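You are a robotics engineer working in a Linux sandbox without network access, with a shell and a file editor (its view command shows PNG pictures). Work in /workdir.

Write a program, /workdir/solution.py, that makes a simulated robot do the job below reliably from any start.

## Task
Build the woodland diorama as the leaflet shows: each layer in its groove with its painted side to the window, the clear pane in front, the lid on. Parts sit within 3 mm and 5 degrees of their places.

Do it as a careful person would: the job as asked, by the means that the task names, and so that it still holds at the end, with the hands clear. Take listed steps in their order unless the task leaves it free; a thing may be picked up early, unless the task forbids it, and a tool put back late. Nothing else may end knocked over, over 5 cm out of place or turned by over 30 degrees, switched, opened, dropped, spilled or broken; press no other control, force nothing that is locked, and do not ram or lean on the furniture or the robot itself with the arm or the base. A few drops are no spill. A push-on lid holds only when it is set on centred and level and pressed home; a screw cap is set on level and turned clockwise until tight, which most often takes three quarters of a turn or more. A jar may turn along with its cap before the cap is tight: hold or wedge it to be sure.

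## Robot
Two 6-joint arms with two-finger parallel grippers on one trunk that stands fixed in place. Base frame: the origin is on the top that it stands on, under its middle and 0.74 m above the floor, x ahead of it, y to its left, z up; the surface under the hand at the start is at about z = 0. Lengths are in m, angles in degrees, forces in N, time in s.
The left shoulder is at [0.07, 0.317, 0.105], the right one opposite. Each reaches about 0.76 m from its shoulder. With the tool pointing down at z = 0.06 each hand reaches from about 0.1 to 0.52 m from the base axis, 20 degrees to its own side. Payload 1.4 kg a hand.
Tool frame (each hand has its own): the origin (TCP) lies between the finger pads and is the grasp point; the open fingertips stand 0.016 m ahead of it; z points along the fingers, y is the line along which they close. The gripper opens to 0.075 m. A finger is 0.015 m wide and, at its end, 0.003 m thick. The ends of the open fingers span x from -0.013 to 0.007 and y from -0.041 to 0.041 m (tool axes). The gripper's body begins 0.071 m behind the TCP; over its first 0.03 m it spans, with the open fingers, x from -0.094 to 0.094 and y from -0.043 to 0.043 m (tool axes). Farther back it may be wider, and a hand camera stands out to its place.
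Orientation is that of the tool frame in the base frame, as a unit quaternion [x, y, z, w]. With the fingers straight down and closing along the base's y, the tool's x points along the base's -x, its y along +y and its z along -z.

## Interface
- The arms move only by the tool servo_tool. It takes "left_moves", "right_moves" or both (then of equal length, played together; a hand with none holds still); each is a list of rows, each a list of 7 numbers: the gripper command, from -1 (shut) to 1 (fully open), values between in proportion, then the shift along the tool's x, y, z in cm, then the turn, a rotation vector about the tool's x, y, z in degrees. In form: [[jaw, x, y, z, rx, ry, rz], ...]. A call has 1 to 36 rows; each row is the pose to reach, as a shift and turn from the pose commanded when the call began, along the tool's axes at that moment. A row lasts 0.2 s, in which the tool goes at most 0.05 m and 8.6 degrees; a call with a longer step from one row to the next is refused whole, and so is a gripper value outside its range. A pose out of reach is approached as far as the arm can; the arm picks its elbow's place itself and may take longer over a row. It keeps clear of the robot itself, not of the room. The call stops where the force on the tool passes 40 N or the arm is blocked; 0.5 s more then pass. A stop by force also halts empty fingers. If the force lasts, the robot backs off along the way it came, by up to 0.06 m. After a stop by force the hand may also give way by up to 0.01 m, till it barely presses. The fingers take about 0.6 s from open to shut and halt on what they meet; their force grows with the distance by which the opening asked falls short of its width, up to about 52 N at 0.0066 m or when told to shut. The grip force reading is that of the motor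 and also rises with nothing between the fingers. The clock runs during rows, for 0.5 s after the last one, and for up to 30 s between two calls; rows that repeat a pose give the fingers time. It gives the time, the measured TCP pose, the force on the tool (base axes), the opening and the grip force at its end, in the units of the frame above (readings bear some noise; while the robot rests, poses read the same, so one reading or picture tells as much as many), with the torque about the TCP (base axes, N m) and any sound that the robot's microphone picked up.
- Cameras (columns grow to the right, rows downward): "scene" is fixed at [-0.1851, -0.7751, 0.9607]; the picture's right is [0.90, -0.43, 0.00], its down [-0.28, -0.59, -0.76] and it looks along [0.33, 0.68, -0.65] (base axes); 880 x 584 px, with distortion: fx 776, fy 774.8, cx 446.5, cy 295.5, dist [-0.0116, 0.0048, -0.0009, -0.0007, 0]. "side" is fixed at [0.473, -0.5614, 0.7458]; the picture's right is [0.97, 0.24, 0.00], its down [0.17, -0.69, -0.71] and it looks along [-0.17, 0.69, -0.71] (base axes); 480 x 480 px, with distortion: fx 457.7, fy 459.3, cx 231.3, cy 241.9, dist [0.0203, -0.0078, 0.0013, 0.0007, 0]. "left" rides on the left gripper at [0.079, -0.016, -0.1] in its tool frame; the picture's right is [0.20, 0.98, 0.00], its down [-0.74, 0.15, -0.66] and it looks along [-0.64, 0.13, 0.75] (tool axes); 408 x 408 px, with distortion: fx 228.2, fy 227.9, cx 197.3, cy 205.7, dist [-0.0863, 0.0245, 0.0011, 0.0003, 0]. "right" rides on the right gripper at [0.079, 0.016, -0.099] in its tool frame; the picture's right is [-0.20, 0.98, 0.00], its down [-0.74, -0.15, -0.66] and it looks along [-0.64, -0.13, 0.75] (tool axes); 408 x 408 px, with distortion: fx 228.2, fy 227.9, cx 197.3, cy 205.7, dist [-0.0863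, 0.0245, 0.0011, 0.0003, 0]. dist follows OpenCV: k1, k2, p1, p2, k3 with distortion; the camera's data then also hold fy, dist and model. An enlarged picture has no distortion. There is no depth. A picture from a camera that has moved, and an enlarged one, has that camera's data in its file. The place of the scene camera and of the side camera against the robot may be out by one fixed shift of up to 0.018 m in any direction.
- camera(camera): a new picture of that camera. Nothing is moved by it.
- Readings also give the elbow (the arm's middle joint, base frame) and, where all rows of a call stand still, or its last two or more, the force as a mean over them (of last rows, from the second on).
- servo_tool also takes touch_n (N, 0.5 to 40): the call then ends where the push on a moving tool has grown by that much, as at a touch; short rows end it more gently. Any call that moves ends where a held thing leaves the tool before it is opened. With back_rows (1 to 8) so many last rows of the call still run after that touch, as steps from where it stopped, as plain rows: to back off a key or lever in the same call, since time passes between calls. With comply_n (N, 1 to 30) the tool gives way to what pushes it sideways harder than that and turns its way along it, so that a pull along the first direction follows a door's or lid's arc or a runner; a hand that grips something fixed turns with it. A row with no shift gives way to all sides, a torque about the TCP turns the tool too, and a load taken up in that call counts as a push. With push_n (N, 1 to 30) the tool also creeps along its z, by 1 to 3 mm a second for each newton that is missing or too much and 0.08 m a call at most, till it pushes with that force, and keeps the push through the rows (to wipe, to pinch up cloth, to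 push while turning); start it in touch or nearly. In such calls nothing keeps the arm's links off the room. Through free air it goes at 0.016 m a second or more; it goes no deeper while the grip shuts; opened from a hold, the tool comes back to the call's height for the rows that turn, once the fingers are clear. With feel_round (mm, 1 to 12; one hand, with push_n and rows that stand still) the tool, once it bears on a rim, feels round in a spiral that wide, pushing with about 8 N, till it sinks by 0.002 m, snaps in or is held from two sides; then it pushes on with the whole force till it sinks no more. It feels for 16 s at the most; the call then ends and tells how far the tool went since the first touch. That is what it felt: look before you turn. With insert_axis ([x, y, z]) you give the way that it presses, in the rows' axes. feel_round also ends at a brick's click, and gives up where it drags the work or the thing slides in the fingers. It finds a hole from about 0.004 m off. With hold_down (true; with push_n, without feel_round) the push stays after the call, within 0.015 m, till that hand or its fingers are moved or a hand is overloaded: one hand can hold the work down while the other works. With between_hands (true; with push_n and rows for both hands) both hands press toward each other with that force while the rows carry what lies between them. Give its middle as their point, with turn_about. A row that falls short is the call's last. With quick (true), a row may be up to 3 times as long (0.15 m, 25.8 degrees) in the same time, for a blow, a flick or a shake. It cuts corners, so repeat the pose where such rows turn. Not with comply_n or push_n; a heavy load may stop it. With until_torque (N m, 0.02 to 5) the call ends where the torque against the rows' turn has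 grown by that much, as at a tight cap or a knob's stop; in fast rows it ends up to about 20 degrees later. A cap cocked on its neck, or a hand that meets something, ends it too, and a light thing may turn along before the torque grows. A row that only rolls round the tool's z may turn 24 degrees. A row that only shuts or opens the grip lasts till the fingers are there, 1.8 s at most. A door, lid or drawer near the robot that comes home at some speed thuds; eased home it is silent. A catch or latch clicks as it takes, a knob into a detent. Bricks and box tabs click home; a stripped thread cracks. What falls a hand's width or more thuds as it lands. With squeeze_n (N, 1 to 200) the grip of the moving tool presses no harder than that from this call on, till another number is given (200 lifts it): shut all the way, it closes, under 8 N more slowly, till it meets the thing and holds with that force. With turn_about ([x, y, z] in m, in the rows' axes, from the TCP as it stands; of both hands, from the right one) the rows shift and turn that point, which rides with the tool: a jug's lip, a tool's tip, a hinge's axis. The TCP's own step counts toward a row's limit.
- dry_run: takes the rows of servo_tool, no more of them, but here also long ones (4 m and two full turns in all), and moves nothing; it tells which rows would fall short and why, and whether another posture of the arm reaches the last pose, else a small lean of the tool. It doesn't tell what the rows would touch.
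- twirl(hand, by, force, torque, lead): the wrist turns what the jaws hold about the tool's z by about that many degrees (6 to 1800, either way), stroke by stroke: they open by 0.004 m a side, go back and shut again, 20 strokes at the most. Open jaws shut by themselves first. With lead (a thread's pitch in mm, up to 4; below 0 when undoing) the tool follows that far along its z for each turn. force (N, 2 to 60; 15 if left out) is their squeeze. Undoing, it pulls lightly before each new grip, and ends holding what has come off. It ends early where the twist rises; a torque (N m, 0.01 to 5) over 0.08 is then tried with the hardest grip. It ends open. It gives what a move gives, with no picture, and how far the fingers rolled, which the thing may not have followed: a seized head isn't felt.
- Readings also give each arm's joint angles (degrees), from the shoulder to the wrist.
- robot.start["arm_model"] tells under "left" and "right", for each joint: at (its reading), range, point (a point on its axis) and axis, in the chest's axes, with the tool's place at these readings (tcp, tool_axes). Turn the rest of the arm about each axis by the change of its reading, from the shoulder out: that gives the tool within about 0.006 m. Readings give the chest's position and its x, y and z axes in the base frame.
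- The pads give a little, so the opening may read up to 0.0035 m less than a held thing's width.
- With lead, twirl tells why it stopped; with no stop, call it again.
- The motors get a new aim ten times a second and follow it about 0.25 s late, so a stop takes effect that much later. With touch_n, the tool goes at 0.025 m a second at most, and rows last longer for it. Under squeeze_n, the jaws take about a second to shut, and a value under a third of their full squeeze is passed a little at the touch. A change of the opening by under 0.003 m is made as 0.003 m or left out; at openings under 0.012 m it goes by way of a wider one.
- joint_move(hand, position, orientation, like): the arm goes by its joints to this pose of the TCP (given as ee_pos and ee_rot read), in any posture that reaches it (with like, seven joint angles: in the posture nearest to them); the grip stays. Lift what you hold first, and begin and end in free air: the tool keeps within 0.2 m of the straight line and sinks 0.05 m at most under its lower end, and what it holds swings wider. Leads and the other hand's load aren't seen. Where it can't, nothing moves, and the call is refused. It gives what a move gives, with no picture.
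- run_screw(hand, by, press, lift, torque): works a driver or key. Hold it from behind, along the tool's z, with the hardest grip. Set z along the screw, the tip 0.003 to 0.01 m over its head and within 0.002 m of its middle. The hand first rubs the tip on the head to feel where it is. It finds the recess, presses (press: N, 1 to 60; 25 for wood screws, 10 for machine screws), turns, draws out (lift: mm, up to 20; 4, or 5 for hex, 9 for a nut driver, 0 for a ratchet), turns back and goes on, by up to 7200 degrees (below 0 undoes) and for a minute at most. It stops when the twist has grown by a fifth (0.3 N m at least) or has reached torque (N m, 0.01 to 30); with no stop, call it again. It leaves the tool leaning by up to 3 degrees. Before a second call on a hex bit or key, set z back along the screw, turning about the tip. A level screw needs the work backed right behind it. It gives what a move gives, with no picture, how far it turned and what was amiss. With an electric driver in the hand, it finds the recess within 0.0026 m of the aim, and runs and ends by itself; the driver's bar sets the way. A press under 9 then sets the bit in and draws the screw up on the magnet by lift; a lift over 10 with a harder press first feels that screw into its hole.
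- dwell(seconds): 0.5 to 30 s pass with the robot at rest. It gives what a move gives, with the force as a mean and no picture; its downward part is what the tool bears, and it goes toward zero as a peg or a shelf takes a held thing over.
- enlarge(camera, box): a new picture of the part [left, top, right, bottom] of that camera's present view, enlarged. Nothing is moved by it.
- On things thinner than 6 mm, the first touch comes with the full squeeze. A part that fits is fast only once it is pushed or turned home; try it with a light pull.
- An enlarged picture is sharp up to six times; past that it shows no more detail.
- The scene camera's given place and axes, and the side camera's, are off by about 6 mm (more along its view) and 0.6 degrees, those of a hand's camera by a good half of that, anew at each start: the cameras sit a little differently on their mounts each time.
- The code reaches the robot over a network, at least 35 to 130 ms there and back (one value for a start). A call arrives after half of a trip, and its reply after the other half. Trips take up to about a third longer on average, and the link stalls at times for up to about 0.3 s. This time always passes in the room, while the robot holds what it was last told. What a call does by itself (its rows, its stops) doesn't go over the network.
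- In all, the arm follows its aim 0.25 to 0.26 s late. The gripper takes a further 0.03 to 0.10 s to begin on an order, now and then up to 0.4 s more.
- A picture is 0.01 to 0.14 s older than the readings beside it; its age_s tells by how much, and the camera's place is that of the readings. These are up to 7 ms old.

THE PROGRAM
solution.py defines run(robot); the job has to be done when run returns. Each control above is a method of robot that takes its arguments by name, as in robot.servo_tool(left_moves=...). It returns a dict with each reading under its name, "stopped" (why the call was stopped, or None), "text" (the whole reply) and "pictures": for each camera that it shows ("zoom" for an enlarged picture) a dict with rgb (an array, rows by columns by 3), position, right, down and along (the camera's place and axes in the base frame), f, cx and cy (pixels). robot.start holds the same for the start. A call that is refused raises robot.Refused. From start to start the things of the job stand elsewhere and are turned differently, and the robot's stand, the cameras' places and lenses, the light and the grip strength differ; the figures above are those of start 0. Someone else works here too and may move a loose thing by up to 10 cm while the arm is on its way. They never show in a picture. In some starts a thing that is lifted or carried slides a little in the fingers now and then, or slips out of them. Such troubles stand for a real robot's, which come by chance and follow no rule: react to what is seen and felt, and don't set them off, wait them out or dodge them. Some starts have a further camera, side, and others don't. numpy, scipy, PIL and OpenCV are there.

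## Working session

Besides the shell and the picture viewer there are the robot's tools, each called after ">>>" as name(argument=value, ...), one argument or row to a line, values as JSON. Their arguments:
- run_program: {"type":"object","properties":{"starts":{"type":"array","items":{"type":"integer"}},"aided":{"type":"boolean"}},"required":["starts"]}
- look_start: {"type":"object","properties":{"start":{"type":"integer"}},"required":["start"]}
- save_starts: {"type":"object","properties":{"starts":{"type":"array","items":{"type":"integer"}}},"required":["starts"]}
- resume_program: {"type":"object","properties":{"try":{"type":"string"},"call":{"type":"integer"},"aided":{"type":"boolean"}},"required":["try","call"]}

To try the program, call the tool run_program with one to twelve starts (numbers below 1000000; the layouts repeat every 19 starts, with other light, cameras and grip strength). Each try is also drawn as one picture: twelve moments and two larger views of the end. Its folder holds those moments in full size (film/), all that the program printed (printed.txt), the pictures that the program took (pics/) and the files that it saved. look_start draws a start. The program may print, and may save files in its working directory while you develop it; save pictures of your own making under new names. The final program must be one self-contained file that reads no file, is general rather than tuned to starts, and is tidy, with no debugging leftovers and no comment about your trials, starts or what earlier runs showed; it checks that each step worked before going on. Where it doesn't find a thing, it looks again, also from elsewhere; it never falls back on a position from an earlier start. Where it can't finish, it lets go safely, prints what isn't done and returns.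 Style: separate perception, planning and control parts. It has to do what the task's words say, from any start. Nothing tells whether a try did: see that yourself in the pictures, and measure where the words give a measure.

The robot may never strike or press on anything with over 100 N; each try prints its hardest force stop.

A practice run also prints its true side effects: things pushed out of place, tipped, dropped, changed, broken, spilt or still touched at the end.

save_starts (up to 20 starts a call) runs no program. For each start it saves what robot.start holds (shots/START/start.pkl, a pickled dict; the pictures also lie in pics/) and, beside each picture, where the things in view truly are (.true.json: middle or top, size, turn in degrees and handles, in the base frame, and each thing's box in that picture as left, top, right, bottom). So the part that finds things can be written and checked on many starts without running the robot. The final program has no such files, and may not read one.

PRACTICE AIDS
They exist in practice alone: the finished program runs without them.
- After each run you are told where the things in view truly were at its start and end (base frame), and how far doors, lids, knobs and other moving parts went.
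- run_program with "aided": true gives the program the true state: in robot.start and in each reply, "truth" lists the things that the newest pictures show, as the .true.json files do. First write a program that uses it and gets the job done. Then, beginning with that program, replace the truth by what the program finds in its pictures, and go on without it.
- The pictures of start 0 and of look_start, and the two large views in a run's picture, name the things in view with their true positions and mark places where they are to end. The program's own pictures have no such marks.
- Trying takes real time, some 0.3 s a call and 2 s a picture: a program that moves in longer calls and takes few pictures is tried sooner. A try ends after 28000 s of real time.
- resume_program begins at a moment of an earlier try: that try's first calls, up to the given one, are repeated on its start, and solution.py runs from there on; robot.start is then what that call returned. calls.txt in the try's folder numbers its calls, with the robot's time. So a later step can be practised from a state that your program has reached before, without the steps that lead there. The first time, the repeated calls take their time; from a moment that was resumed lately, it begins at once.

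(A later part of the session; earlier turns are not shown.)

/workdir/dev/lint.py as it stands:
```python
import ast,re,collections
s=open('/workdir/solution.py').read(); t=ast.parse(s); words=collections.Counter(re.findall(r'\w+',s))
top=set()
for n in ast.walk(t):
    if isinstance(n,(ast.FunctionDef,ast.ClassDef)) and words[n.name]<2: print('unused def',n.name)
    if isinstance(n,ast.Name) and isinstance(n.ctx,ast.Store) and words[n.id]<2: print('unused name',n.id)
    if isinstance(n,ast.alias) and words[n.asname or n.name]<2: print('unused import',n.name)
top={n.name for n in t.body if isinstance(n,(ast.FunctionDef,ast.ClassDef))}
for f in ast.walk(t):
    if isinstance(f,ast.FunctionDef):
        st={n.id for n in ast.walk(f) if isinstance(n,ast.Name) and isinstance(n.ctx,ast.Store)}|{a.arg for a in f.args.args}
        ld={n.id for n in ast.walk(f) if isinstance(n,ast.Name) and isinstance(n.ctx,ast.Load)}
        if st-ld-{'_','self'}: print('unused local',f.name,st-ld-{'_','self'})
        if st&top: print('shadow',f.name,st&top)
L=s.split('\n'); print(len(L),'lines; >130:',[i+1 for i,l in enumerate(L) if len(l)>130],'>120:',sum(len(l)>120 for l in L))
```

>>> run_program(
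  starts=[255,262,263,264,265,266,267,268,269,271],
)

```text
start 255: the program ran to its end; ended at 556 s after 308 calls; force stops 0; side effects: none; picture: runs/046_start255/film.png
truly, at the start (base frame, m): diorama case middle [0.4, 0.101, 0.062], turned -98.0 degrees; blue sky layer middle [0.318, 0.417, 0.058], turned -110.0 degrees; purple mountain layer middle [0.191, 0.464, 0.058], turned -110.0 degrees; teal hill layer middle [0.263, -0.216, 0.058], turned -93.0 degrees; green fir layer middle [0.402, 0.386, 0.058], turned -110.0 degrees; yellow fence layer middle [0.276, 0.433, 0.058], turned -110.0 degrees; red toadstool layer middle [0.36, 0.401, 0.058], turned -110.0 degrees; black bough layer middle [0.234, 0.448, 0.058], turned -110.0 degrees; clear pane middle [0.221, -0.214, 0.058], turned -93.0 degrees; skylight lid middle [0.385, -0.222, 0.036], turned -93.0 degrees; lid board middle [0.343, -0.22, 0.014], turned -93.0 degrees; layer rack middle [0.297, 0.425, 0.014], turned -110.0 degrees; floral paper pad middle [0.63, -0.325, 0.006], turned -88.0 degrees; door lever middle [-0.111, 0.772, 0.281], turned to -0.0 degrees (shut 0.0, open 40.0); diorama leaflet middle [0.63, 0.077, 0.133], turned -90.0 degrees
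truly, at the end (base frame, m): diorama case middle [0.4, 0.101, 0.062], turned -98.0 degrees; blue sky layer middle [0.469, 0.091, 0.072], turned -98.0 degrees; purple mountain layer middle [0.45, 0.094, 0.072], turned -97.0 degrees; teal hill layer middle [0.43, 0.097, 0.072], turned -98.0 degrees; green fir layer middle [0.41, 0.099, 0.072], turned -97.0 degrees; yellow fence layer middle [0.391, 0.102, 0.072], turned -98.0 degrees; red toadstool layer middle [0.37, 0.104, 0.072], turned -97.0 degrees; black bough layer middle [0.351, 0.108, 0.072], turned -97.0 degrees; clear pane middle [0.331, 0.109, 0.072], turned -98.0 degrees; skylight lid middle [0.4, 0.1, 0.125], turned -98.0 degrees; layer rack middle [0.297, 0.425, 0.014], turned -110.0 degrees; lid board middle [0.343, -0.22, 0.014], turned -93.0 degrees; floral paper pad middle [0.63, -0.325, 0.006], turned -88.0 degrees; diorama leaflet middle [0.63, 0.077, 0.133], turned -90.0 degrees; ledger paper pad middle [0.63, 0.56, 0.006], turned -93.0 degrees
truly, parts that move: door lever turns from 0 (shut) to 40 (open) degrees: -0 at the start, -0 to -0 on the way, -0 at the end
done=9 real=661 cpu=86 calls=308

start 262: the program ran to its end; ended at 508 s after 291 calls; force stops 0; side effects: none; picture: runs/046_start262/film.png
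truly, at the start (base frame, m): diorama case middle [0.245, 0.119, 0.062], turned -82.0 degrees; blue sky layer middle [0.351, 0.422, 0.058], turned -90.0 degrees; purple mountain layer middle [0.216, 0.422, 0.058], turned -90.0 degrees; teal hill layer middle [0.24, -0.196, 0.058], turned -116.0 degrees; green fir layer middle [0.441, 0.422, 0.058], turned -90.0 degrees; yellow fence layer middle [0.306, 0.422, 0.058], turned -90.0 degrees; red toadstool layer middle [0.396, 0.422, 0.058], turned -90.0 degrees; black bough layer middle [0.261, 0.422, 0.058], turned -90.0 degrees; clear pane middle [0.202, -0.178, 0.058], turned -116.0 degrees; skylight lid middle [0.35, -0.249, 0.036], turned -116.0 degrees; lid board middle [0.312, -0.231, 0.014], turned -116.0 degrees; layer rack middle [0.329, 0.422, 0.014], turned -90.0 degrees; floral paper pad middle [0.63, -0.325, 0.006], turned -88.0 degrees; door lever middle [-0.111, 0.772, 0.281], turned to -0.0 degrees (shut 0.0, open 40.0); diorama leaflet middle [0.619, 0.063, 0.133], turned -89.0 degrees
truly, at the end (base frame, m): diorama case middle [0.245, 0.119, 0.062], turned -82.0 degrees; blue sky layer middle [0.314, 0.129, 0.072], turned -82.0 degrees; purple mountain layer middle [0.294, 0.125, 0.072], turned -82.0 degrees; teal hill layer middle [0.274, 0.123, 0.072], turned -82.0 degrees; green fir layer middle [0.255, 0.121, 0.072], turned -82.0 degrees; yellow fence layer middle [0.235, 0.117, 0.072], turned -82.0 degrees; red toadstool layer middle [0.215, 0.115, 0.072], turned -82.0 degrees; black bough layer middle [0.195, 0.112, 0.072], turned -82.0 degrees; clear pane middle [0.176, 0.111, 0.072], turned -82.0 degrees; skylight lid middle [0.244, 0.118, 0.125], turned -82.0 degrees; layer rack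 middle [0.329, 0.422, 0.014], turned -90.0 degrees; lid board middle [0.312, -0.231, 0.014], turned -116.0 degrees; floral paper pad middle [0.63, -0.325, 0.006], turned -88.0 degrees; ledger paper pad middle [0.63, 0.56, 0.006], turned -93.0 degrees; diorama leaflet middle [0.619, 0.063, 0.133], turned -89.0 degrees
truly, parts that move: door lever turns from 0 (shut) to 40 (open) degrees: -0 at the start, -0 to -0 on the way, -0 at the end
done=9 real=621 cpu=82 calls=291

start 263: the simulator could not run this start; take another

start 264: the program ran to its end; ended at 690 s after 391 calls; force stops 0; side effects: none; picture: runs/046_start264/film.png
truly, at the start (base frame, m): diorama case middle [0.235, -0.207, 0.062], turned -113.0 degrees; blue sky layer middle [0.333, 0.122, 0.058], turned -89.0 degrees; purple mountain layer middle [0.198, 0.12, 0.058], turned -89.0 degrees; teal hill layer middle [0.211, -0.445, 0.058], turned -104.0 degrees; green fir layer middle [0.423, 0.123, 0.058], turned -89.0 degrees; yellow fence layer middle [0.288, 0.121, 0.058], turned -89.0 degrees; red toadstool layer middle [0.378, 0.122, 0.058], turned -89.0 degrees; black bough layer middle [0.243, 0.12, 0.058], turned -89.0 degrees; clear pane middle [0.17, -0.435, 0.058], turned -104.0 degrees; skylight lid middle [0.329, -0.475, 0.036], turned -104.0 degrees; diorama leaflet middle [0.573, -0.164, 0.133], turned -88.0 degrees; ledger paper pad middle [0.58, 0.31, 0.006], turned -93.0 degrees; layer rack middle [0.311, 0.121, 0.014], turned -89.0 degrees; lid board middle [0.288, -0.465, 0.014], turned -104.0 degrees; floral paper pad middle [0.58, -0.575, 0.006], turned -88.0 degrees
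truly, at the end (base frame, m): diorama case middle [0.235, -0.207, 0.062], turned -113.0 degrees; blue sky layer middle [0.3, -0.234, 0.072], turned -113.0 degrees; purple mountain layer middle [0.282, -0.227, 0.072], turned -113.0 degrees; teal hill layer middle [0.263, -0.219, 0.072], turned -113.0 degrees; green fir layer middle [0.245, -0.21, 0.072], turned -113.0 degrees; yellow fence layer middle [0.227, -0.203, 0.072], turned -113.0 degrees; red toadstool layer middle [0.207, -0.196, 0.072], turned -113.0 degrees; black bough layer middle [0.189, -0.187, 0.072], turned -113.0 degrees; clear pane middle [0.171, -0.179, 0.072], turned -113.0 degrees; skylight lid middle [0.235, -0.207, 0.125], turned -113.0 degrees; lid board middle [0.288, -0.465, 0.014], turned -104.0 degrees; layer rack middle [0.311, 0.122, 0.014], turned -89.0 degrees; diorama leaflet middle [0.573, -0.164, 0.133], turned -88.0 degrees; ledger paper pad middle [0.58, 0.31, 0.006], turned -93.0 degrees; floral paper pad middle [0.58, -0.575, 0.006], turned -88.0 degrees
done=9 real=866 cpu=121 calls=391 this grip does not take teal layer to its place. | stopped in row 6 (left hand): held thing left tool; commande

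start 265: the program ran to its end; ended at 547 s after 315 calls; force stops 0; side effects: none; picture: runs/046_start265/film.png
truly, at the start (base frame, m): diorama case middle [0.276, -0.21, 0.062], turned -79.0 degrees; blue sky layer middle [0.268, 0.081, 0.058], turned -102.0 degrees; purple mountain layer middle [0.136, 0.11, 0.058], turned -102.0 degrees; teal hill layer middle [0.208, -0.484, 0.058], turned -80.0 degrees; green fir layer middle [0.356, 0.062, 0.058], turned -102.0 degrees; yellow fence layer middle [0.224, 0.091, 0.058], turned -102.0 degrees; red toadstool layer middle [0.312, 0.071, 0.058], turned -102.0 degrees; black bough layer middle [0.18, 0.1, 0.058], turned -102.0 degrees; clear pane middle [0.166, -0.491, 0.058], turned -80.0 degrees; skylight lid middle [0.328, -0.463, 0.036], turned -80.0 degrees; diorama leaflet middle [0.559, -0.2, 0.133], turned -90.0 degrees; ledger paper pad middle [0.58, 0.31, 0.006], turned -93.0 degrees; lid board middle [0.287, -0.47, 0.014], turned -80.0 degrees; layer rack middle [0.246, 0.086, 0.014], turned -102.0 degrees; floral paper pad middle [0.58, -0.575, 0.006], turned -88.0 degrees
truly, at the end (base frame, m): diorama case middle [0.276, -0.21, 0.062], turned -79.0 degrees; blue sky layer middle [0.346, -0.197, 0.072], turned -79.0 degrees; purple mountain layer middle [0.326, -0.2, 0.072], turned -79.0 degrees; teal hill layer middle [0.306, -0.204, 0.072], turned -79.0 degrees; green fir layer middle [0.287, -0.208, 0.072], turned -79.0 degrees; yellow fence layer middle [0.267, -0.211, 0.072], turned -79.0 degrees; red toadstool layer middle [0.247, -0.215, 0.072], turned -79.0 degrees; black bough layer middle [0.227, -0.219, 0.072], turned -79.0 degrees; clear pane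 middle [0.208, -0.223, 0.072], turned -79.0 degrees; skylight lid middle [0.276, -0.21, 0.125], turned -79.0 degrees; lid board middle [0.287, -0.47, 0.014], turned -80.0 degrees; diorama leaflet middle [0.559, -0.2, 0.133], turned -90.0 degrees; ledger paper pad middle [0.58, 0.31, 0.006], turned -93.0 degrees; layer rack middle [0.247, 0.086, 0.014], turned -102.0 degrees; floral paper pad middle [0.58, -0.575, 0.006], turned -88.0 degrees
done=9 real=675 cpu=80 calls=315 red layer caught on rim.

start 266: the program ran to its end; ended at 630 s after 334 calls; force stops 0; side effects: none; picture: runs/046_start266/film.png
truly, at the start (base frame, m): diorama case middle [0.358, 0.141, 0.062], turned -93.0 degrees; blue sky layer middle [0.339, 0.395, 0.058], turned -103.0 degrees; purple mountain layer middle [0.207, 0.426, 0.058], turned -103.0 degrees; teal hill layer middle [0.258, -0.196, 0.058], turned -106.0 degrees; green fir layer middle [0.426, 0.375, 0.058], turned -103.0 degrees; yellow fence layer middle [0.295, 0.406, 0.058], turned -103.0 degrees; red toadstool layer middle [0.383, 0.385, 0.058], turned -103.0 degrees; black bough layer middle [0.251, 0.416, 0.058], turned -103.0 degrees; clear pane middle [0.218, -0.185, 0.058], turned -106.0 degrees; skylight lid middle [0.375, -0.229, 0.036], turned -106.0 degrees; lid board middle [0.335, -0.218, 0.014], turned -106.0 degrees; layer rack middle [0.317, 0.4, 0.014], turned -103.0 degrees; floral paper pad middle [0.63, -0.325, 0.006], turned -88.0 degrees; door lever middle [-0.111, 0.772, 0.281], turned to -0.0 degrees (shut 0.0, open 40.0); diorama leaflet middle [0.633, 0.05, 0.133], turned -90.0 degrees
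truly, at the end (base frame, m): diorama case middle [0.378, 0.087, 0.062], turned -92.0 degrees; blue sky layer middle [0.448, 0.083, 0.072], turned -93.0 degrees; purple mountain layer middle [0.428, 0.084, 0.072], turned -93.0 degrees; teal hill layer middle [0.408, 0.085, 0.072], turned -92.0 degrees; green fir layer middle [0.387, 0.086, 0.072], turned -92.0 degrees; yellow fence layer middle [0.368, 0.087, 0.072], turned -93.0 degrees; red toadstool layer middle [0.348, 0.088, 0.072], turned -92.0 degrees; black bough layer middle [0.327, 0.089, 0.072], turned -92.0 degrees; clear pane middle [0.307, 0.091, 0.072], turned -92.0 degrees; skylight lid middle [0.378, 0.087, 0.125], turned -92.0 degrees; layer rack middle [0.317, 0.4, 0.014], turned -103.0 degrees; lid board middle [0.335, -0.218, 0.014], turned -106.0 degrees; floral paper pad middle [0.63, -0.325, 0.006], turned -88.0 degrees; ledger paper pad middle [0.63, 0.56, 0.006], turned -93.0 degrees; diorama leaflet middle [0.633, 0.05, 0.133], turned -90.0 degrees
truly, parts that move: door lever turns from 0 (shut) to 40 (open) degrees: -0 at the start, -0 to -0 on the way, -0 at the end
done=9 real=773 cpu=138 calls=334 case is not where it was expected.

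start 267: the program ran to its end; ended at 666 s after 374 calls; force stops 0; side effects: none; picture: runs/046_start267/film.png
truly, at the start (base frame, m): diorama case middle [0.3, 0.125, 0.062], turned -66.0 degrees; blue sky layer middle [0.333, 0.415, 0.058], turned -97.0 degrees; purple mountain layer middle [0.199, 0.431, 0.058], turned -97.0 degrees; teal hill layer middle [0.269, -0.213, 0.058], turned -96.0 degrees; green fir layer middle [0.423, 0.404, 0.058], turned -97.0 degrees; yellow fence layer middle [0.289, 0.42, 0.058], turned -97.0 degrees; red toadstool layer middle [0.378, 0.409, 0.058], turned -97.0 degrees; black bough layer middle [0.244, 0.426, 0.058], turned -97.0 degrees; clear pane middle [0.228, -0.209, 0.058], turned -96.0 degrees; skylight lid middle [0.391, -0.226, 0.036], turned -96.0 degrees; lid board middle [0.349, -0.222, 0.014], turned -96.0 degrees; layer rack middle [0.311, 0.418, 0.014], turned -97.0 degrees; floral paper pad middle [0.63, -0.325, 0.006], turned -88.0 degrees; door lever middle [-0.111, 0.772, 0.281], turned to -0.0 degrees (shut 0.0, open 40.0); diorama leaflet middle [0.622, 0.05, 0.133], turned -89.0 degrees
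truly, at the end (base frame, m): diorama case middle [0.3, 0.125, 0.062], turned -66.0 degrees; blue sky layer middle [0.364, 0.154, 0.072], turned -66.0 degrees; purple mountain layer middle [0.346, 0.145, 0.072], turned -66.0 degrees; teal hill layer middle [0.327, 0.138, 0.072], turned -66.0 degrees; green fir layer middle [0.309, 0.13, 0.072], turned -66.0 degrees; yellow fence layer middle [0.291, 0.121, 0.072], turned -66.0 degrees; red toadstool layer middle [0.273, 0.113, 0.072], turned -66.0 degrees; black bough layer middle [0.254, 0.105, 0.072], turned -66.0 degrees; clear pane middle [0.236, 0.097, 0.072], turned -66.0 degrees; skylight lid middle [0.3, 0.125, 0.125], turned -66.0 degrees; layer rack middle [0.311, 0.418, 0.014], turned -97.0 degrees; lid board middle [0.349, -0.222, 0.014], turned -96.0 degrees; floral paper pad middle [0.63, -0.325, 0.006], turned -88.0 degrees; ledger paper pad middle [0.63, 0.56, 0.006], turned -93.0 degrees
truly, parts that move: door lever turns from 0 (shut) to 40 (open) degrees: -0 at the start, -0 to -0 on the way, -0 at the end
done=9 real=823 cpu=98 calls=374 clear pane caught on rim.

start 268: the program ran to its end; ended at 542 s after 296 calls; force stops 0; side effects: none; picture: runs/046_start268/film.png
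truly, at the start (base frame, m): diorama case middle [0.261, -0.261, 0.062], turned -119.0 degrees; blue sky layer middle [0.265, 0.12, 0.058], turned -87.0 degrees; purple mountain layer middle [0.13, 0.114, 0.058], turned -87.0 degrees; teal hill layer middle [0.151, -0.528, 0.058], turned -92.0 degrees; green fir layer middle [0.355, 0.125, 0.058], turned -87.0 degrees; yellow fence layer middle [0.22, 0.118, 0.058], turned -87.0 degrees; red toadstool layer middle [0.31, 0.122, 0.058], turned -87.0 degrees; black bough layer middle [0.175, 0.116, 0.058], turned -87.0 degrees; clear pane middle [0.109, -0.527, 0.058], turned -92.0 degrees; skylight lid middle [0.273, -0.533, 0.036], turned -92.0 degrees; diorama leaflet middle [0.519, -0.247, 0.133], turned -93.0 degrees; ledger paper pad middle [0.53, 0.26, 0.006], turned -93.0 degrees; layer rack middle [0.243, 0.119, 0.014], turned -87.0 degrees; lid board middle [0.231, -0.532, 0.014], turned -92.0 degrees; floral paper pad middle [0.53, -0.625, 0.006], turned -88.0 degrees
truly, at the end (base frame, m): diorama case middle [0.261, -0.261, 0.062], turned -119.0 degrees; blue sky layer middle [0.323, -0.294, 0.072], turned -119.0 degrees; purple mountain layer middle [0.304, -0.285, 0.072], turned -119.0 degrees; teal hill layer middle [0.287, -0.275, 0.072], turned -119.0 degrees; green fir layer middle [0.27, -0.265, 0.072], turned -119.0 degrees; yellow fence layer middle [0.252, -0.257, 0.072], turned -119.0 degrees; red toadstool layer middle [0.235, -0.246, 0.072], turned -119.0 degrees; black bough layer middle [0.217, -0.237, 0.072], turned -119.0 degrees; clear pane middle [0.2, -0.227, 0.072], turned -119.0 degrees; skylight lid middle [0.26, -0.261, 0.125], turned -119.0 degrees; diorama leaflet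 middle [0.519, -0.247, 0.133], turned -93.0 degrees; ledger paper pad middle [0.53, 0.26, 0.006], turned -93.0 degrees; lid board middle [0.231, -0.532, 0.014], turned -92.0 degrees; layer rack middle [0.243, 0.119, 0.014], turned -87.0 degrees; floral paper pad middle [0.53, -0.625, 0.006], turned -88.0 degrees
done=9 real=672 cpu=76 calls=296

start 269: the program ran to its end; ended at 474 s after 278 calls; force stops 0; side effects: none; picture: runs/046_start269/film.png
truly, at the start (base frame, m): diorama case middle [0.274, 0.119, 0.062], turned -62.0 degrees; blue sky layer middle [0.36, 0.37, 0.058], turned -86.0 degrees; purple mountain layer middle [0.226, 0.361, 0.058], turned -86.0 degrees; teal hill layer middle [0.258, -0.228, 0.058], turned -79.0 degrees; green fir layer middle [0.45, 0.376, 0.058], turned -86.0 degrees; yellow fence layer middle [0.315, 0.367, 0.058], turned -86.0 degrees; red toadstool layer middle [0.405, 0.373, 0.058], turned -86.0 degrees; black bough layer middle [0.27, 0.364, 0.058], turned -86.0 degrees; clear pane middle [0.217, -0.236, 0.058], turned -79.0 degrees; skylight lid middle [0.378, -0.205, 0.036], turned -79.0 degrees; lid board middle [0.337, -0.213, 0.014], turned -79.0 degrees; layer rack middle [0.338, 0.368, 0.014], turned -86.0 degrees; floral paper pad middle [0.63, -0.325, 0.006], turned -88.0 degrees; door lever middle [-0.111, 0.772, 0.281], turned to -0.0 degrees (shut 0.0, open 40.0)
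truly, at the end (base frame, m): diorama case middle [0.274, 0.119, 0.062], turned -62.0 degrees; blue sky layer middle [0.335, 0.153, 0.072], turned -62.0 degrees; purple mountain layer middle [0.318, 0.143, 0.072], turned -62.0 degrees; teal hill layer middle [0.3, 0.133, 0.072], turned -62.0 degrees; green fir layer middle [0.283, 0.124, 0.072], turned -62.0 degrees; yellow fence layer middle [0.265, 0.115, 0.072], turned -62.0 degrees; red toadstool layer middle [0.247, 0.105, 0.072], turned -62.0 degrees; black bough layer middle [0.23, 0.095, 0.072], turned -62.0 degrees; clear pane middle [0.212, 0.085, 0.072], turned -62.0 degrees; skylight lid middle [0.273, 0.12, 0.125], turned -62.0 degrees; layer rack middle [0.339, 0.369, 0.014], turned -86.0 degrees; lid board middle [0.337, -0.213, 0.014], turned -79.0 degrees; diorama leaflet middle [0.618, 0.158, 0.133], turned -93.0 degrees; floral paper pad middle [0.63, -0.325, 0.006], turned -88.0 degrees; ledger paper pad middle [0.63, 0.56, 0.006], turned -93.0 degrees
truly, parts that move: door lever turns from 0 (shut) to 40 (open) degrees: -0 at the start, -0 to -0 on the way, -0 at the end
done=9 real=575 cpu=84 calls=278

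start 271: the program ran to its end; ended at 521 s after 301 calls; force stops 0; side effects: none; picture: runs/046_start271/film.png
truly, at the start (base frame, m): diorama case middle [0.275, -0.209, 0.062], turned -79.0 degrees; blue sky layer middle [0.294, 0.157, 0.058], turned -82.0 degrees; purple mountain layer middle [0.16, 0.138, 0.058], turned -82.0 degrees; teal hill layer middle [0.191, -0.445, 0.058], turned -98.0 degrees; green fir layer middle [0.383, 0.17, 0.058], turned -82.0 degrees; yellow fence layer middle [0.249, 0.151, 0.058], turned -82.0 degrees; red toadstool layer middle [0.338, 0.163, 0.058], turned -82.0 degrees; black bough layer middle [0.205, 0.145, 0.058], turned -82.0 degrees; clear pane middle [0.149, -0.439, 0.058], turned -98.0 degrees; skylight lid middle [0.311, -0.462, 0.036], turned -98.0 degrees; diorama leaflet middle [0.577, -0.165, 0.133], turned -88.0 degrees; ledger paper pad middle [0.58, 0.31, 0.006], turned -93.0 degrees; layer rack middle [0.272, 0.154, 0.014], turned -82.0 degrees; lid board middle [0.27, -0.456, 0.014], turned -98.0 degrees; floral paper pad middle [0.58, -0.575, 0.006], turned -88.0 degrees
truly, at the end (base frame, m): diorama case middle [0.275, -0.209, 0.062], turned -79.0 degrees; blue sky layer middle [0.344, -0.195, 0.072], turned -79.0 degrees; purple mountain layer middle [0.325, -0.201, 0.072], turned -79.0 degrees; teal hill layer middle [0.304, -0.205, 0.072], turned -79.0 degrees; green fir layer middle [0.285, -0.207, 0.072], turned -79.0 degrees; yellow fence layer middle [0.265, -0.211, 0.072], turned -79.0 degrees; red toadstool layer middle [0.246, -0.214, 0.072], turned -79.0 degrees; black bough layer middle [0.226, -0.218, 0.072], turned -79.0 degrees; clear pane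 middle [0.207, -0.222, 0.072], turned -79.0 degrees; skylight lid middle [0.275, -0.21, 0.125], turned -79.0 degrees; lid board middle [0.27, -0.456, 0.014], turned -98.0 degrees; layer rack middle [0.272, 0.154, 0.014], turned -82.0 degrees; diorama leaflet middle [0.577, -0.165, 0.133], turned -88.0 degrees; ledger paper pad middle [0.58, 0.31, 0.006], turned -93.0 degrees; floral paper pad middle [0.58, -0.575, 0.006], turned -88.0 degrees
done=9 real=660 cpu=77 calls=301
```

```bash
cd /workdir && ls && diff -rq src old/src_045; cat build.sh; ./build.sh && python dev/lint.py; wc -l solution.py; ls runs | tail -5
```

```text
build.sh
dev
old
pics
runs
shots
solution.py
src
start0
truths.txt
v
#!/bin/sh
# build.sh [debug]: concatenates src/*.py into solution.py
cd /workdir; cat src/*.py > solution.py
if [ "$1" = debug ]; then cat dev/debug.py $2 >> solution.py; fi
python3 -c "import ast;ast.parse(open('/workdir/solution.py').read())"
unused def run
2819 lines; >130: [] >120: 35
2818 solution.py
046_start266
046_start267
046_start268
046_start269
046_start271
```

```bash
cd /workdir && cat dev/x4.py; cat dev/debug.py | head -80; cat src/l_*.py
```

```text
# practice: parts are let go in mid-carry, and the job has to recover
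_rg=np.random.default_rng(int(time.time()*1e6)%2**32); _D={'left':None,'todo':set()}
_send=Arms.send
def _dropping(a,A,**k):
    hand,aims=list(A.items())[0]
    if _D['left'] is not None and a.world.riders(hand):
        if _D['left']<len(aims):
            n=_D['left']; _D['left']=None; aims=list(aims[max(0,n-30):n+2]); aims+=aims[-1:]*2
            tw=pose_to_twist(inverse(a.aim[hand])@np.array(aims)); jaw=np.full(len(aims),-1.); jaw[-5:]=.3 if 'lid' in a.world.riders(hand) else -.3
            a.readings=a.robot.servo_tool(**{hand+'_moves':np.c_[jaw,100*tw[:,:3],np.degrees(tw[:,3:])].tolist()}); a.aim[hand]=aims[-1]
            if a.readings['stopped']: a.aim_at_readings()
            a.open_to(hand,.07); a.open_to(hand,0); raise Trouble('DROP '+a.world.riders(hand)[0][:4])
        _D['left']-=len(aims)
    return _send(a,A,**k)
Arms.send=_dropping
def _arm(h,r,hand,n):
    if n in _D['todo']: _D['todo'].discard(n); _D['left']=int(_rg.integers(7,32))
_wrap(Hands,'close_on',_arm)
_persist=persist
def persist(n,*a):
    try: _persist(n,*a)
    except Hopeless as h: print('Gave up',n); _J['j'].finish()
class _Some(dict):
    some=None
    def __iter__(s):
        import sys
        return iter(s.some) if sys._getframe(1).f_code.co_name=='build' else dict.__iter__(s)
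SEATS=_Some(SEATS); _c=set(map(str,_rg.choice(list(SEATS),3,replace=False))); SEATS.some=[n for n in SEATS if n in _c]; _D['todo']=_c; ATTEMPTS=6


# ---- debug harness (development only)
import pickle, time, traceback, builtins
np.set_printoptions(precision=1, suppress=True, linewidth=200)
_LOG=[]; _T0=time.time(); _J={'notes':[]}; _F=open('debug.txt','w')
def print(*a):
    builtins.print(*a,file=_F,flush=True)
    if str(a[0]).startswith(('Setback','Not done','Gave')): _J['notes'].append(str(a[0]).replace('Setback: ','').replace('the ','')[:60])
def _tw(m): return np.round(pose_to_twist(m)*[1000,1000,1000,57.3,57.3,57.3],1)+0.0
def _wrap(cls,name,after=None,before=None):
    f=getattr(cls,name,None)
    if f is None: return
    def g(self,*a,**k):
        if before: before(self,*a,**k)
        r=f(self,*a,**k)
        if after: after(self,r,*a,**k)
        return r
    setattr(cls,name,g)
_views={}
def _fit(w,f,view,name,*a,**k):
    if not hasattr(view,'_d'): view._d=dict(camera=view.camera,cast=view.cast,jpg=cv2.imencode('.jpg',view.rgb,[1,92,cv2.IMWRITE_JPEG_SAMPLING_FACTOR,cv2.IMWRITE_JPEG_SAMPLING_FACTOR_444])[1],pose=view.pose,focal=view.focal,centre=view.centre,dist=view.dist)
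    st=RANDOM.bit_generator.state
    c=w.sight(view,name).colour_match(f.pose) if f.count else []
    RANDOM.bit_generator.state=st
    print(f'    fit#{len(_LOG)} {view.camera} {name} {f.score:.2f} n{f.count} c{np.mean(c) if len(c) else -1:.2f}/{len(c)}',_tw(inverse(w.in_camera(view.camera,name)())@f.pose))
    _LOG.append(dict(view=view._d,name=name,fit=tuple(f),world=_snap(w),call=_J['n']))
def _snap(w): return dict(mean=w.mean.copy(),cov=w.cov.astype(np.float32),places=dict(w.places),things={k:tuple(v) for k,v in w.things.items()},missing=set(w.missing),motors=dict(w.motors),opening=dict(w.opening),mounts=w.mounts)
_wrap(World,'fit',_fit)
_wrap(Job,'__init__',lambda j,r,*a:_J.update(j=j))
_ALL=[c for c in list(globals().values()) if isinstance(c,type) and c.__name__ in('Job','Scout','Hands','Builder')]
for _c in _ALL:
  for _n in ('survey','pick','seat','hand_over','take_stock','press_home','locate','set_down','lift_case','find_standing','check_seated','find_fallen','find_in_fingers','search_site','pick_up','shove','finish'):
    _wrap(_c,_n,before=lambda j,*a,_n=_n,**k:print(f'{_n} {[x for x in a if isinstance(x,str)]} t={j.arms.readings["time_s"]} real={time.time()-_T0:.0f} call={_J["n"]}'))
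  _wrap(_c,'watch',lambda j,r,name,*a,**k:print('  off seat',_tw(inverse(SEATS.get(name,np.eye(4)))@j.world.relative(name,'case')),'in hand',_tw(twist_to_pose(j.world.value(name)))))
  def _grip(j,r,hand,name):
    t=j.world.relative(hand,name); print('  grip',hand,'pinch',apply(t,[0,0,PINCH])*1000,'z',t[:3,2].round(2).tolist(),'w',j.arms.readings[hand+'_width'],j.arms.readings[hand+'_grasp_force'])
  _wrap(_c,'close_on',_grip)
  _wrap(_c,'check_seated',lambda j,r,name:(print('  SEATED',name,_tw(inverse(SEATS[name])@j.world.relative(name,'case')))))
  _wrap(_c,'survey',lambda j,r:[print('  ',n,t.parent,_tw(j.world.relative(n,t.parent))) for n,t in j.world.things.items()])
_fp=find_part; _FINDS=[]
def _vd(view): return dict(camera=view.camera,cast=view.cast,jpg=cv2.imencode('.png',view.rgb)[1],pose=view.pose,focal=view.focal,centre=view.centre,dist=view.dist)
def find_part(name,G,prior):
    r=_fp(name,G,prior); print(f'  FIND#{len(_FINDS)}',name,type(prior).__name__,len(G),f'score {r[1]:.2f} middle',apply(r[0],FALLEN_MODELS[name].middle)*1000,'y',r[0][:3,1].round(2).tolist(),'z',r[0][:3,2].round(2).tolist(),*([_tw(inverse(prior.last)@r[0])] if hasattr(prior,'last') else []))
    _FINDS.append(dict(name=name,found=r,site=prior.site,last=getattr(prior,'last',None),glimpses=[(_vd(v),_snap(x)) for v,x in G])); pickle.dump(_FINDS,open('finds.pkl','wb')); return r
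_pr=plan_rescue
def plan_rescue(w,n,*a):
    r=_pr(w,n,*a); print('  RESCUE',f'{r.name[:4]} {r.cost:.1f} {r.hand} open{r.opening} tip{np.round(apply(r.held,(0,0,FINGERTIP))*1000).astype(int)} pitch{gap(r.way[-1],r.held)[1]:.0f} p{r.press*1000:.0f} lift{np.round(r.lift*100).astype(int)}'); return r
_wrap(Eyes,'tell_lookalikes_apart',lambda e,r,n,*a:print('  INSPECT',n,_tw(inverse(_J['p'])@e.world.pose(n))),lambda e,n,*a:_J.update(p=e.world.pose(n)))
_pc=plan_case_lift
def plan_case_lift(w):
    r=_pc(w); print('  RESCUE case',f'{r.cost:.1f} {r.hand} tip{np.round(apply(r.held,(0,0,FINGERTIP))*1000).astype(int)} pitch{gap(r.way[-1],r.held)[1]:.0f}'); return r
_wrap(Arms,'settle',lambda s,r,*a,**k:print(f'  settled {r*1000:.1f} in',_J['n']-_J['s']),lambda *a,**k:_J.update(s=_J['n']))
class _Spy:
    def __init__(s,r): s._r=r; _J['n']=0; _J['calls']=[]
    def __getattr__(s,n):
        f=getattr(s._r,n)
        if n in('start','Refused'): return f
        def g(**k):
            z=f(**k); _J['n']+=1
            for h in [h for h in HANDS if h+'_moves' in k]:
                a=_J['j'].arms; row=np.array(k[h+'_moves'][-1]); aim=a.aim[h]@twist_to_pose(np.r_[row[1:4]/100,np.radians(row[4:])])
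                print(f'      call{_J["n"]} {h} rows{len(k[h+"_moves"])} lag',solve_joints(h,aim)-solve_joints(h,read_pose(z,h)),f'strain {gap(aim,read_pose(z,h))[0]*1000:.1f}','F',z[h+'_ft_force'],'w',z[h+'_width'],z['stopped'] or '')
                extra=[l for l in z['text'].split('\n') if not l.startswith(('left_','right_','chest','time_s','truth')) and l.strip() and 'joints allow' not in l]
                if extra: print('      TEXT',' / '.join(extra)[:400])
                _J['calls'].append((k,aim,{a:b for a,b in z.items() if a not in('pictures','text')},_J['n']))
            if z.get('truth') and z.get('pictures'): _J.setdefault('truth',[]).append((_J['n'],z['truth']))
            return z
        return g
_run=run
def _revive(robot,name):
    """A Job in the state in which an earlier try ended."""
    import glob
    name,*at=name.split('@')
    L=pickle.load(open(glob.glob(f'/workdir/runs/{name}/log.pkl')[0],'rb')); now=robot.start
    if at: L['end']=[e for e in L['log'] if e['call']<=int(at[0])][-1]['world']; L['calls']=[c for c in L['calls'] if c[3]<=int(at[0])]; del L['arms']
    robot.start=L['start']; j=Job(robot); w=j.world; s=L['end']; _J['start']=L['start']
    w.mean=s['mean'].copy(); w.cov=s['cov'].astype(float); w.places=dict(s['places']); w.things={k:Thing(*v) for k,v in s['things'].items()}; w.motors=dict(s['motors']); w.opening=dict(s['opening']); w.missing=set(s['missing'])
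    a=j.arms
    if 'arms' in L: a.aim,a.jaw=L['arms']


# ======================================================================
# Control: the job, step by step
# ======================================================================

ATTEMPTS, MOST_REGRIPS = 12, 4


def persist(name, step, recover):
    """Try a step on a thing until it works, recovering from each setback."""
    for attempt in range(ATTEMPTS):
        try:
            if attempt:
                recover(name)
            return step(name)
        except Trouble as trouble:
            print(f"Setback: {trouble}.")
    raise Hopeless(f"the {name} could not be put in place")


class Job:
    def __init__(self, robot):
        self.world = World(robot.start)
        self.eyes, self.arms = Eyes(robot, self.world), Arms(robot, self.world)
        self.scout = Scout(self.world, self.eyes, self.arms)
        self.hands = Hands(self.world, self.scout, self.arms)
        self.done = []

    def check_seated(self, name):
        watcher = max(HANDS, key=lambda hand: self.eyes.marks_in_view(hand, name))
        self.scout.confirm(["case", name], watcher, 2)
        if not self.world.home(name):
            raise Trouble(f"the {name} is not home")
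        self.world.put(name, "case", SEATS[name], SEATED)

    def take_stock(self, name):
        """After some trouble, find out anew where things are."""
        world, scout, hand = self.world, self.scout, self.world.holder(name)
        if hand and self.arms.empty(hand):
            if name in SEATS and np.abs(world.off_seat(name)[:, :2]).max() < 0.008:
                world.put(name, "case", SEATS[name], LET_GO)
            else:
                world.put(name, None, shift(z=-0.03) @ world.pose(name), ROUGHLY)
        parent = world.things[name].parent
        if parent in HANDS:
            if name != "case":
                scout.locate("case")
            world.doubt_grip(name)
            if not self.eyes.look([name], scout.cameras(hand), 2)[0]:
                scout.find_in_fingers(name, hand)
            return
        if parent and scout.look_again(name):
            if parent == "case" and not world.home(name):
                world.put(name, None, world.pose(name), ROUGHLY)
            return
        scout.find_fallen(name)
        if name in SEATS and np.less(gap(world.relative(name, "case"), SEATS[name]), (0.005, 4)).all():
            world.put(name, "case", SEATS[name], LET_GO)
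        elif name in LAYERS and (stand := slotted_stand(world, name)):
            world.put(name, stand, world.relative(name, stand), IN_SLOT)

    def retrieve(self, name):
        """Pick a fallen part up, or make room for that."""
        for support in layers_touching(self.world, name):
            self.scout.inspect_slide(support)
        rescue = plan_rescue(self.world, name)
        if not rescue.opening:
            return self.hands.shove(rescue)
        self.hands.pick_up(rescue, LIGHT_SQUEEZE if name in LAYERS else FULL_SQUEEZE)
        self.scout.find_in_fingers(name, rescue.hand)

    def next_step(self, name):
        """What brings a part nearer to its seat."""
        world, hands, hand = self.world, self.hands, self.world.holder(name)
        if not hand:
            standing = world.things[name].parent or name == "lid" and world.pose(name)[2, 2] > 0.8
            return hands.pick if standing else self.retrieve
        by_skirt = name == "lid" and world.relative(hand, name)[2, 3] < LID_SKIRT
        if not by_skirt and seating_track(world, hand, name, world.relative(hand, name)) is not None:
            return hands.seat
        return hands.hand_over if by_skirt or name in LAYERS else hands.set_down

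    def install(self, name):
        """Take a part from wherever it is now to its seat."""
        for _ in range(2 * MOST_REGRIPS + 2):
            self.scout.inspect_case()
            if self.world.things[name].parent == "case":
                return self.check_seated(name)
            self.next_step(name)(name)
        raise Trouble(f"no grip has taken the {name} to its place")

    def stand_up(self, name):
        """Get the case upright, with its window toward the robot."""
        for _ in range(MOST_REGRIPS):
            if not self.world.holder(name):
                self.scout.inspect_case()
                if faces_robot(self.world.pose(name)):
                    return
                self.hands.pick_up(plan_case_lift(self.world), FULL_SQUEEZE)
            self.scout.watch(name, OTHER[self.world.holder(name)], wanted=3)
            self.hands.set_down(name)
            self.scout.find_fallen(name)
        raise Trouble("no grip has stood the case up")

    def build(self):
        self.scout.survey()
        persist("case", self.stand_up, self.take_stock)
        for name in SEATS:
            persist(name, self.install, self.take_stock)
            self.done.append(name)

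    def finish(self):
        """Lay down whatever is still held, and take the hands clear."""
        for name in filter(self.world.holder, list(self.world.things)):
            with suppress(Trouble):
                self.hands.set_down(name)
        for hand in HANDS:
            with suppress(Trouble):
                self.arms.park(hand)


def run(robot):
    job = Job(robot)
    try:
        job.build()
    except (Trouble, Hopeless) as reason:
        print(f"Gave up: {reason}. Not in place: " + ", ".join(name for name in SEATS if name not in job.done) + ".")
    job.finish()
```

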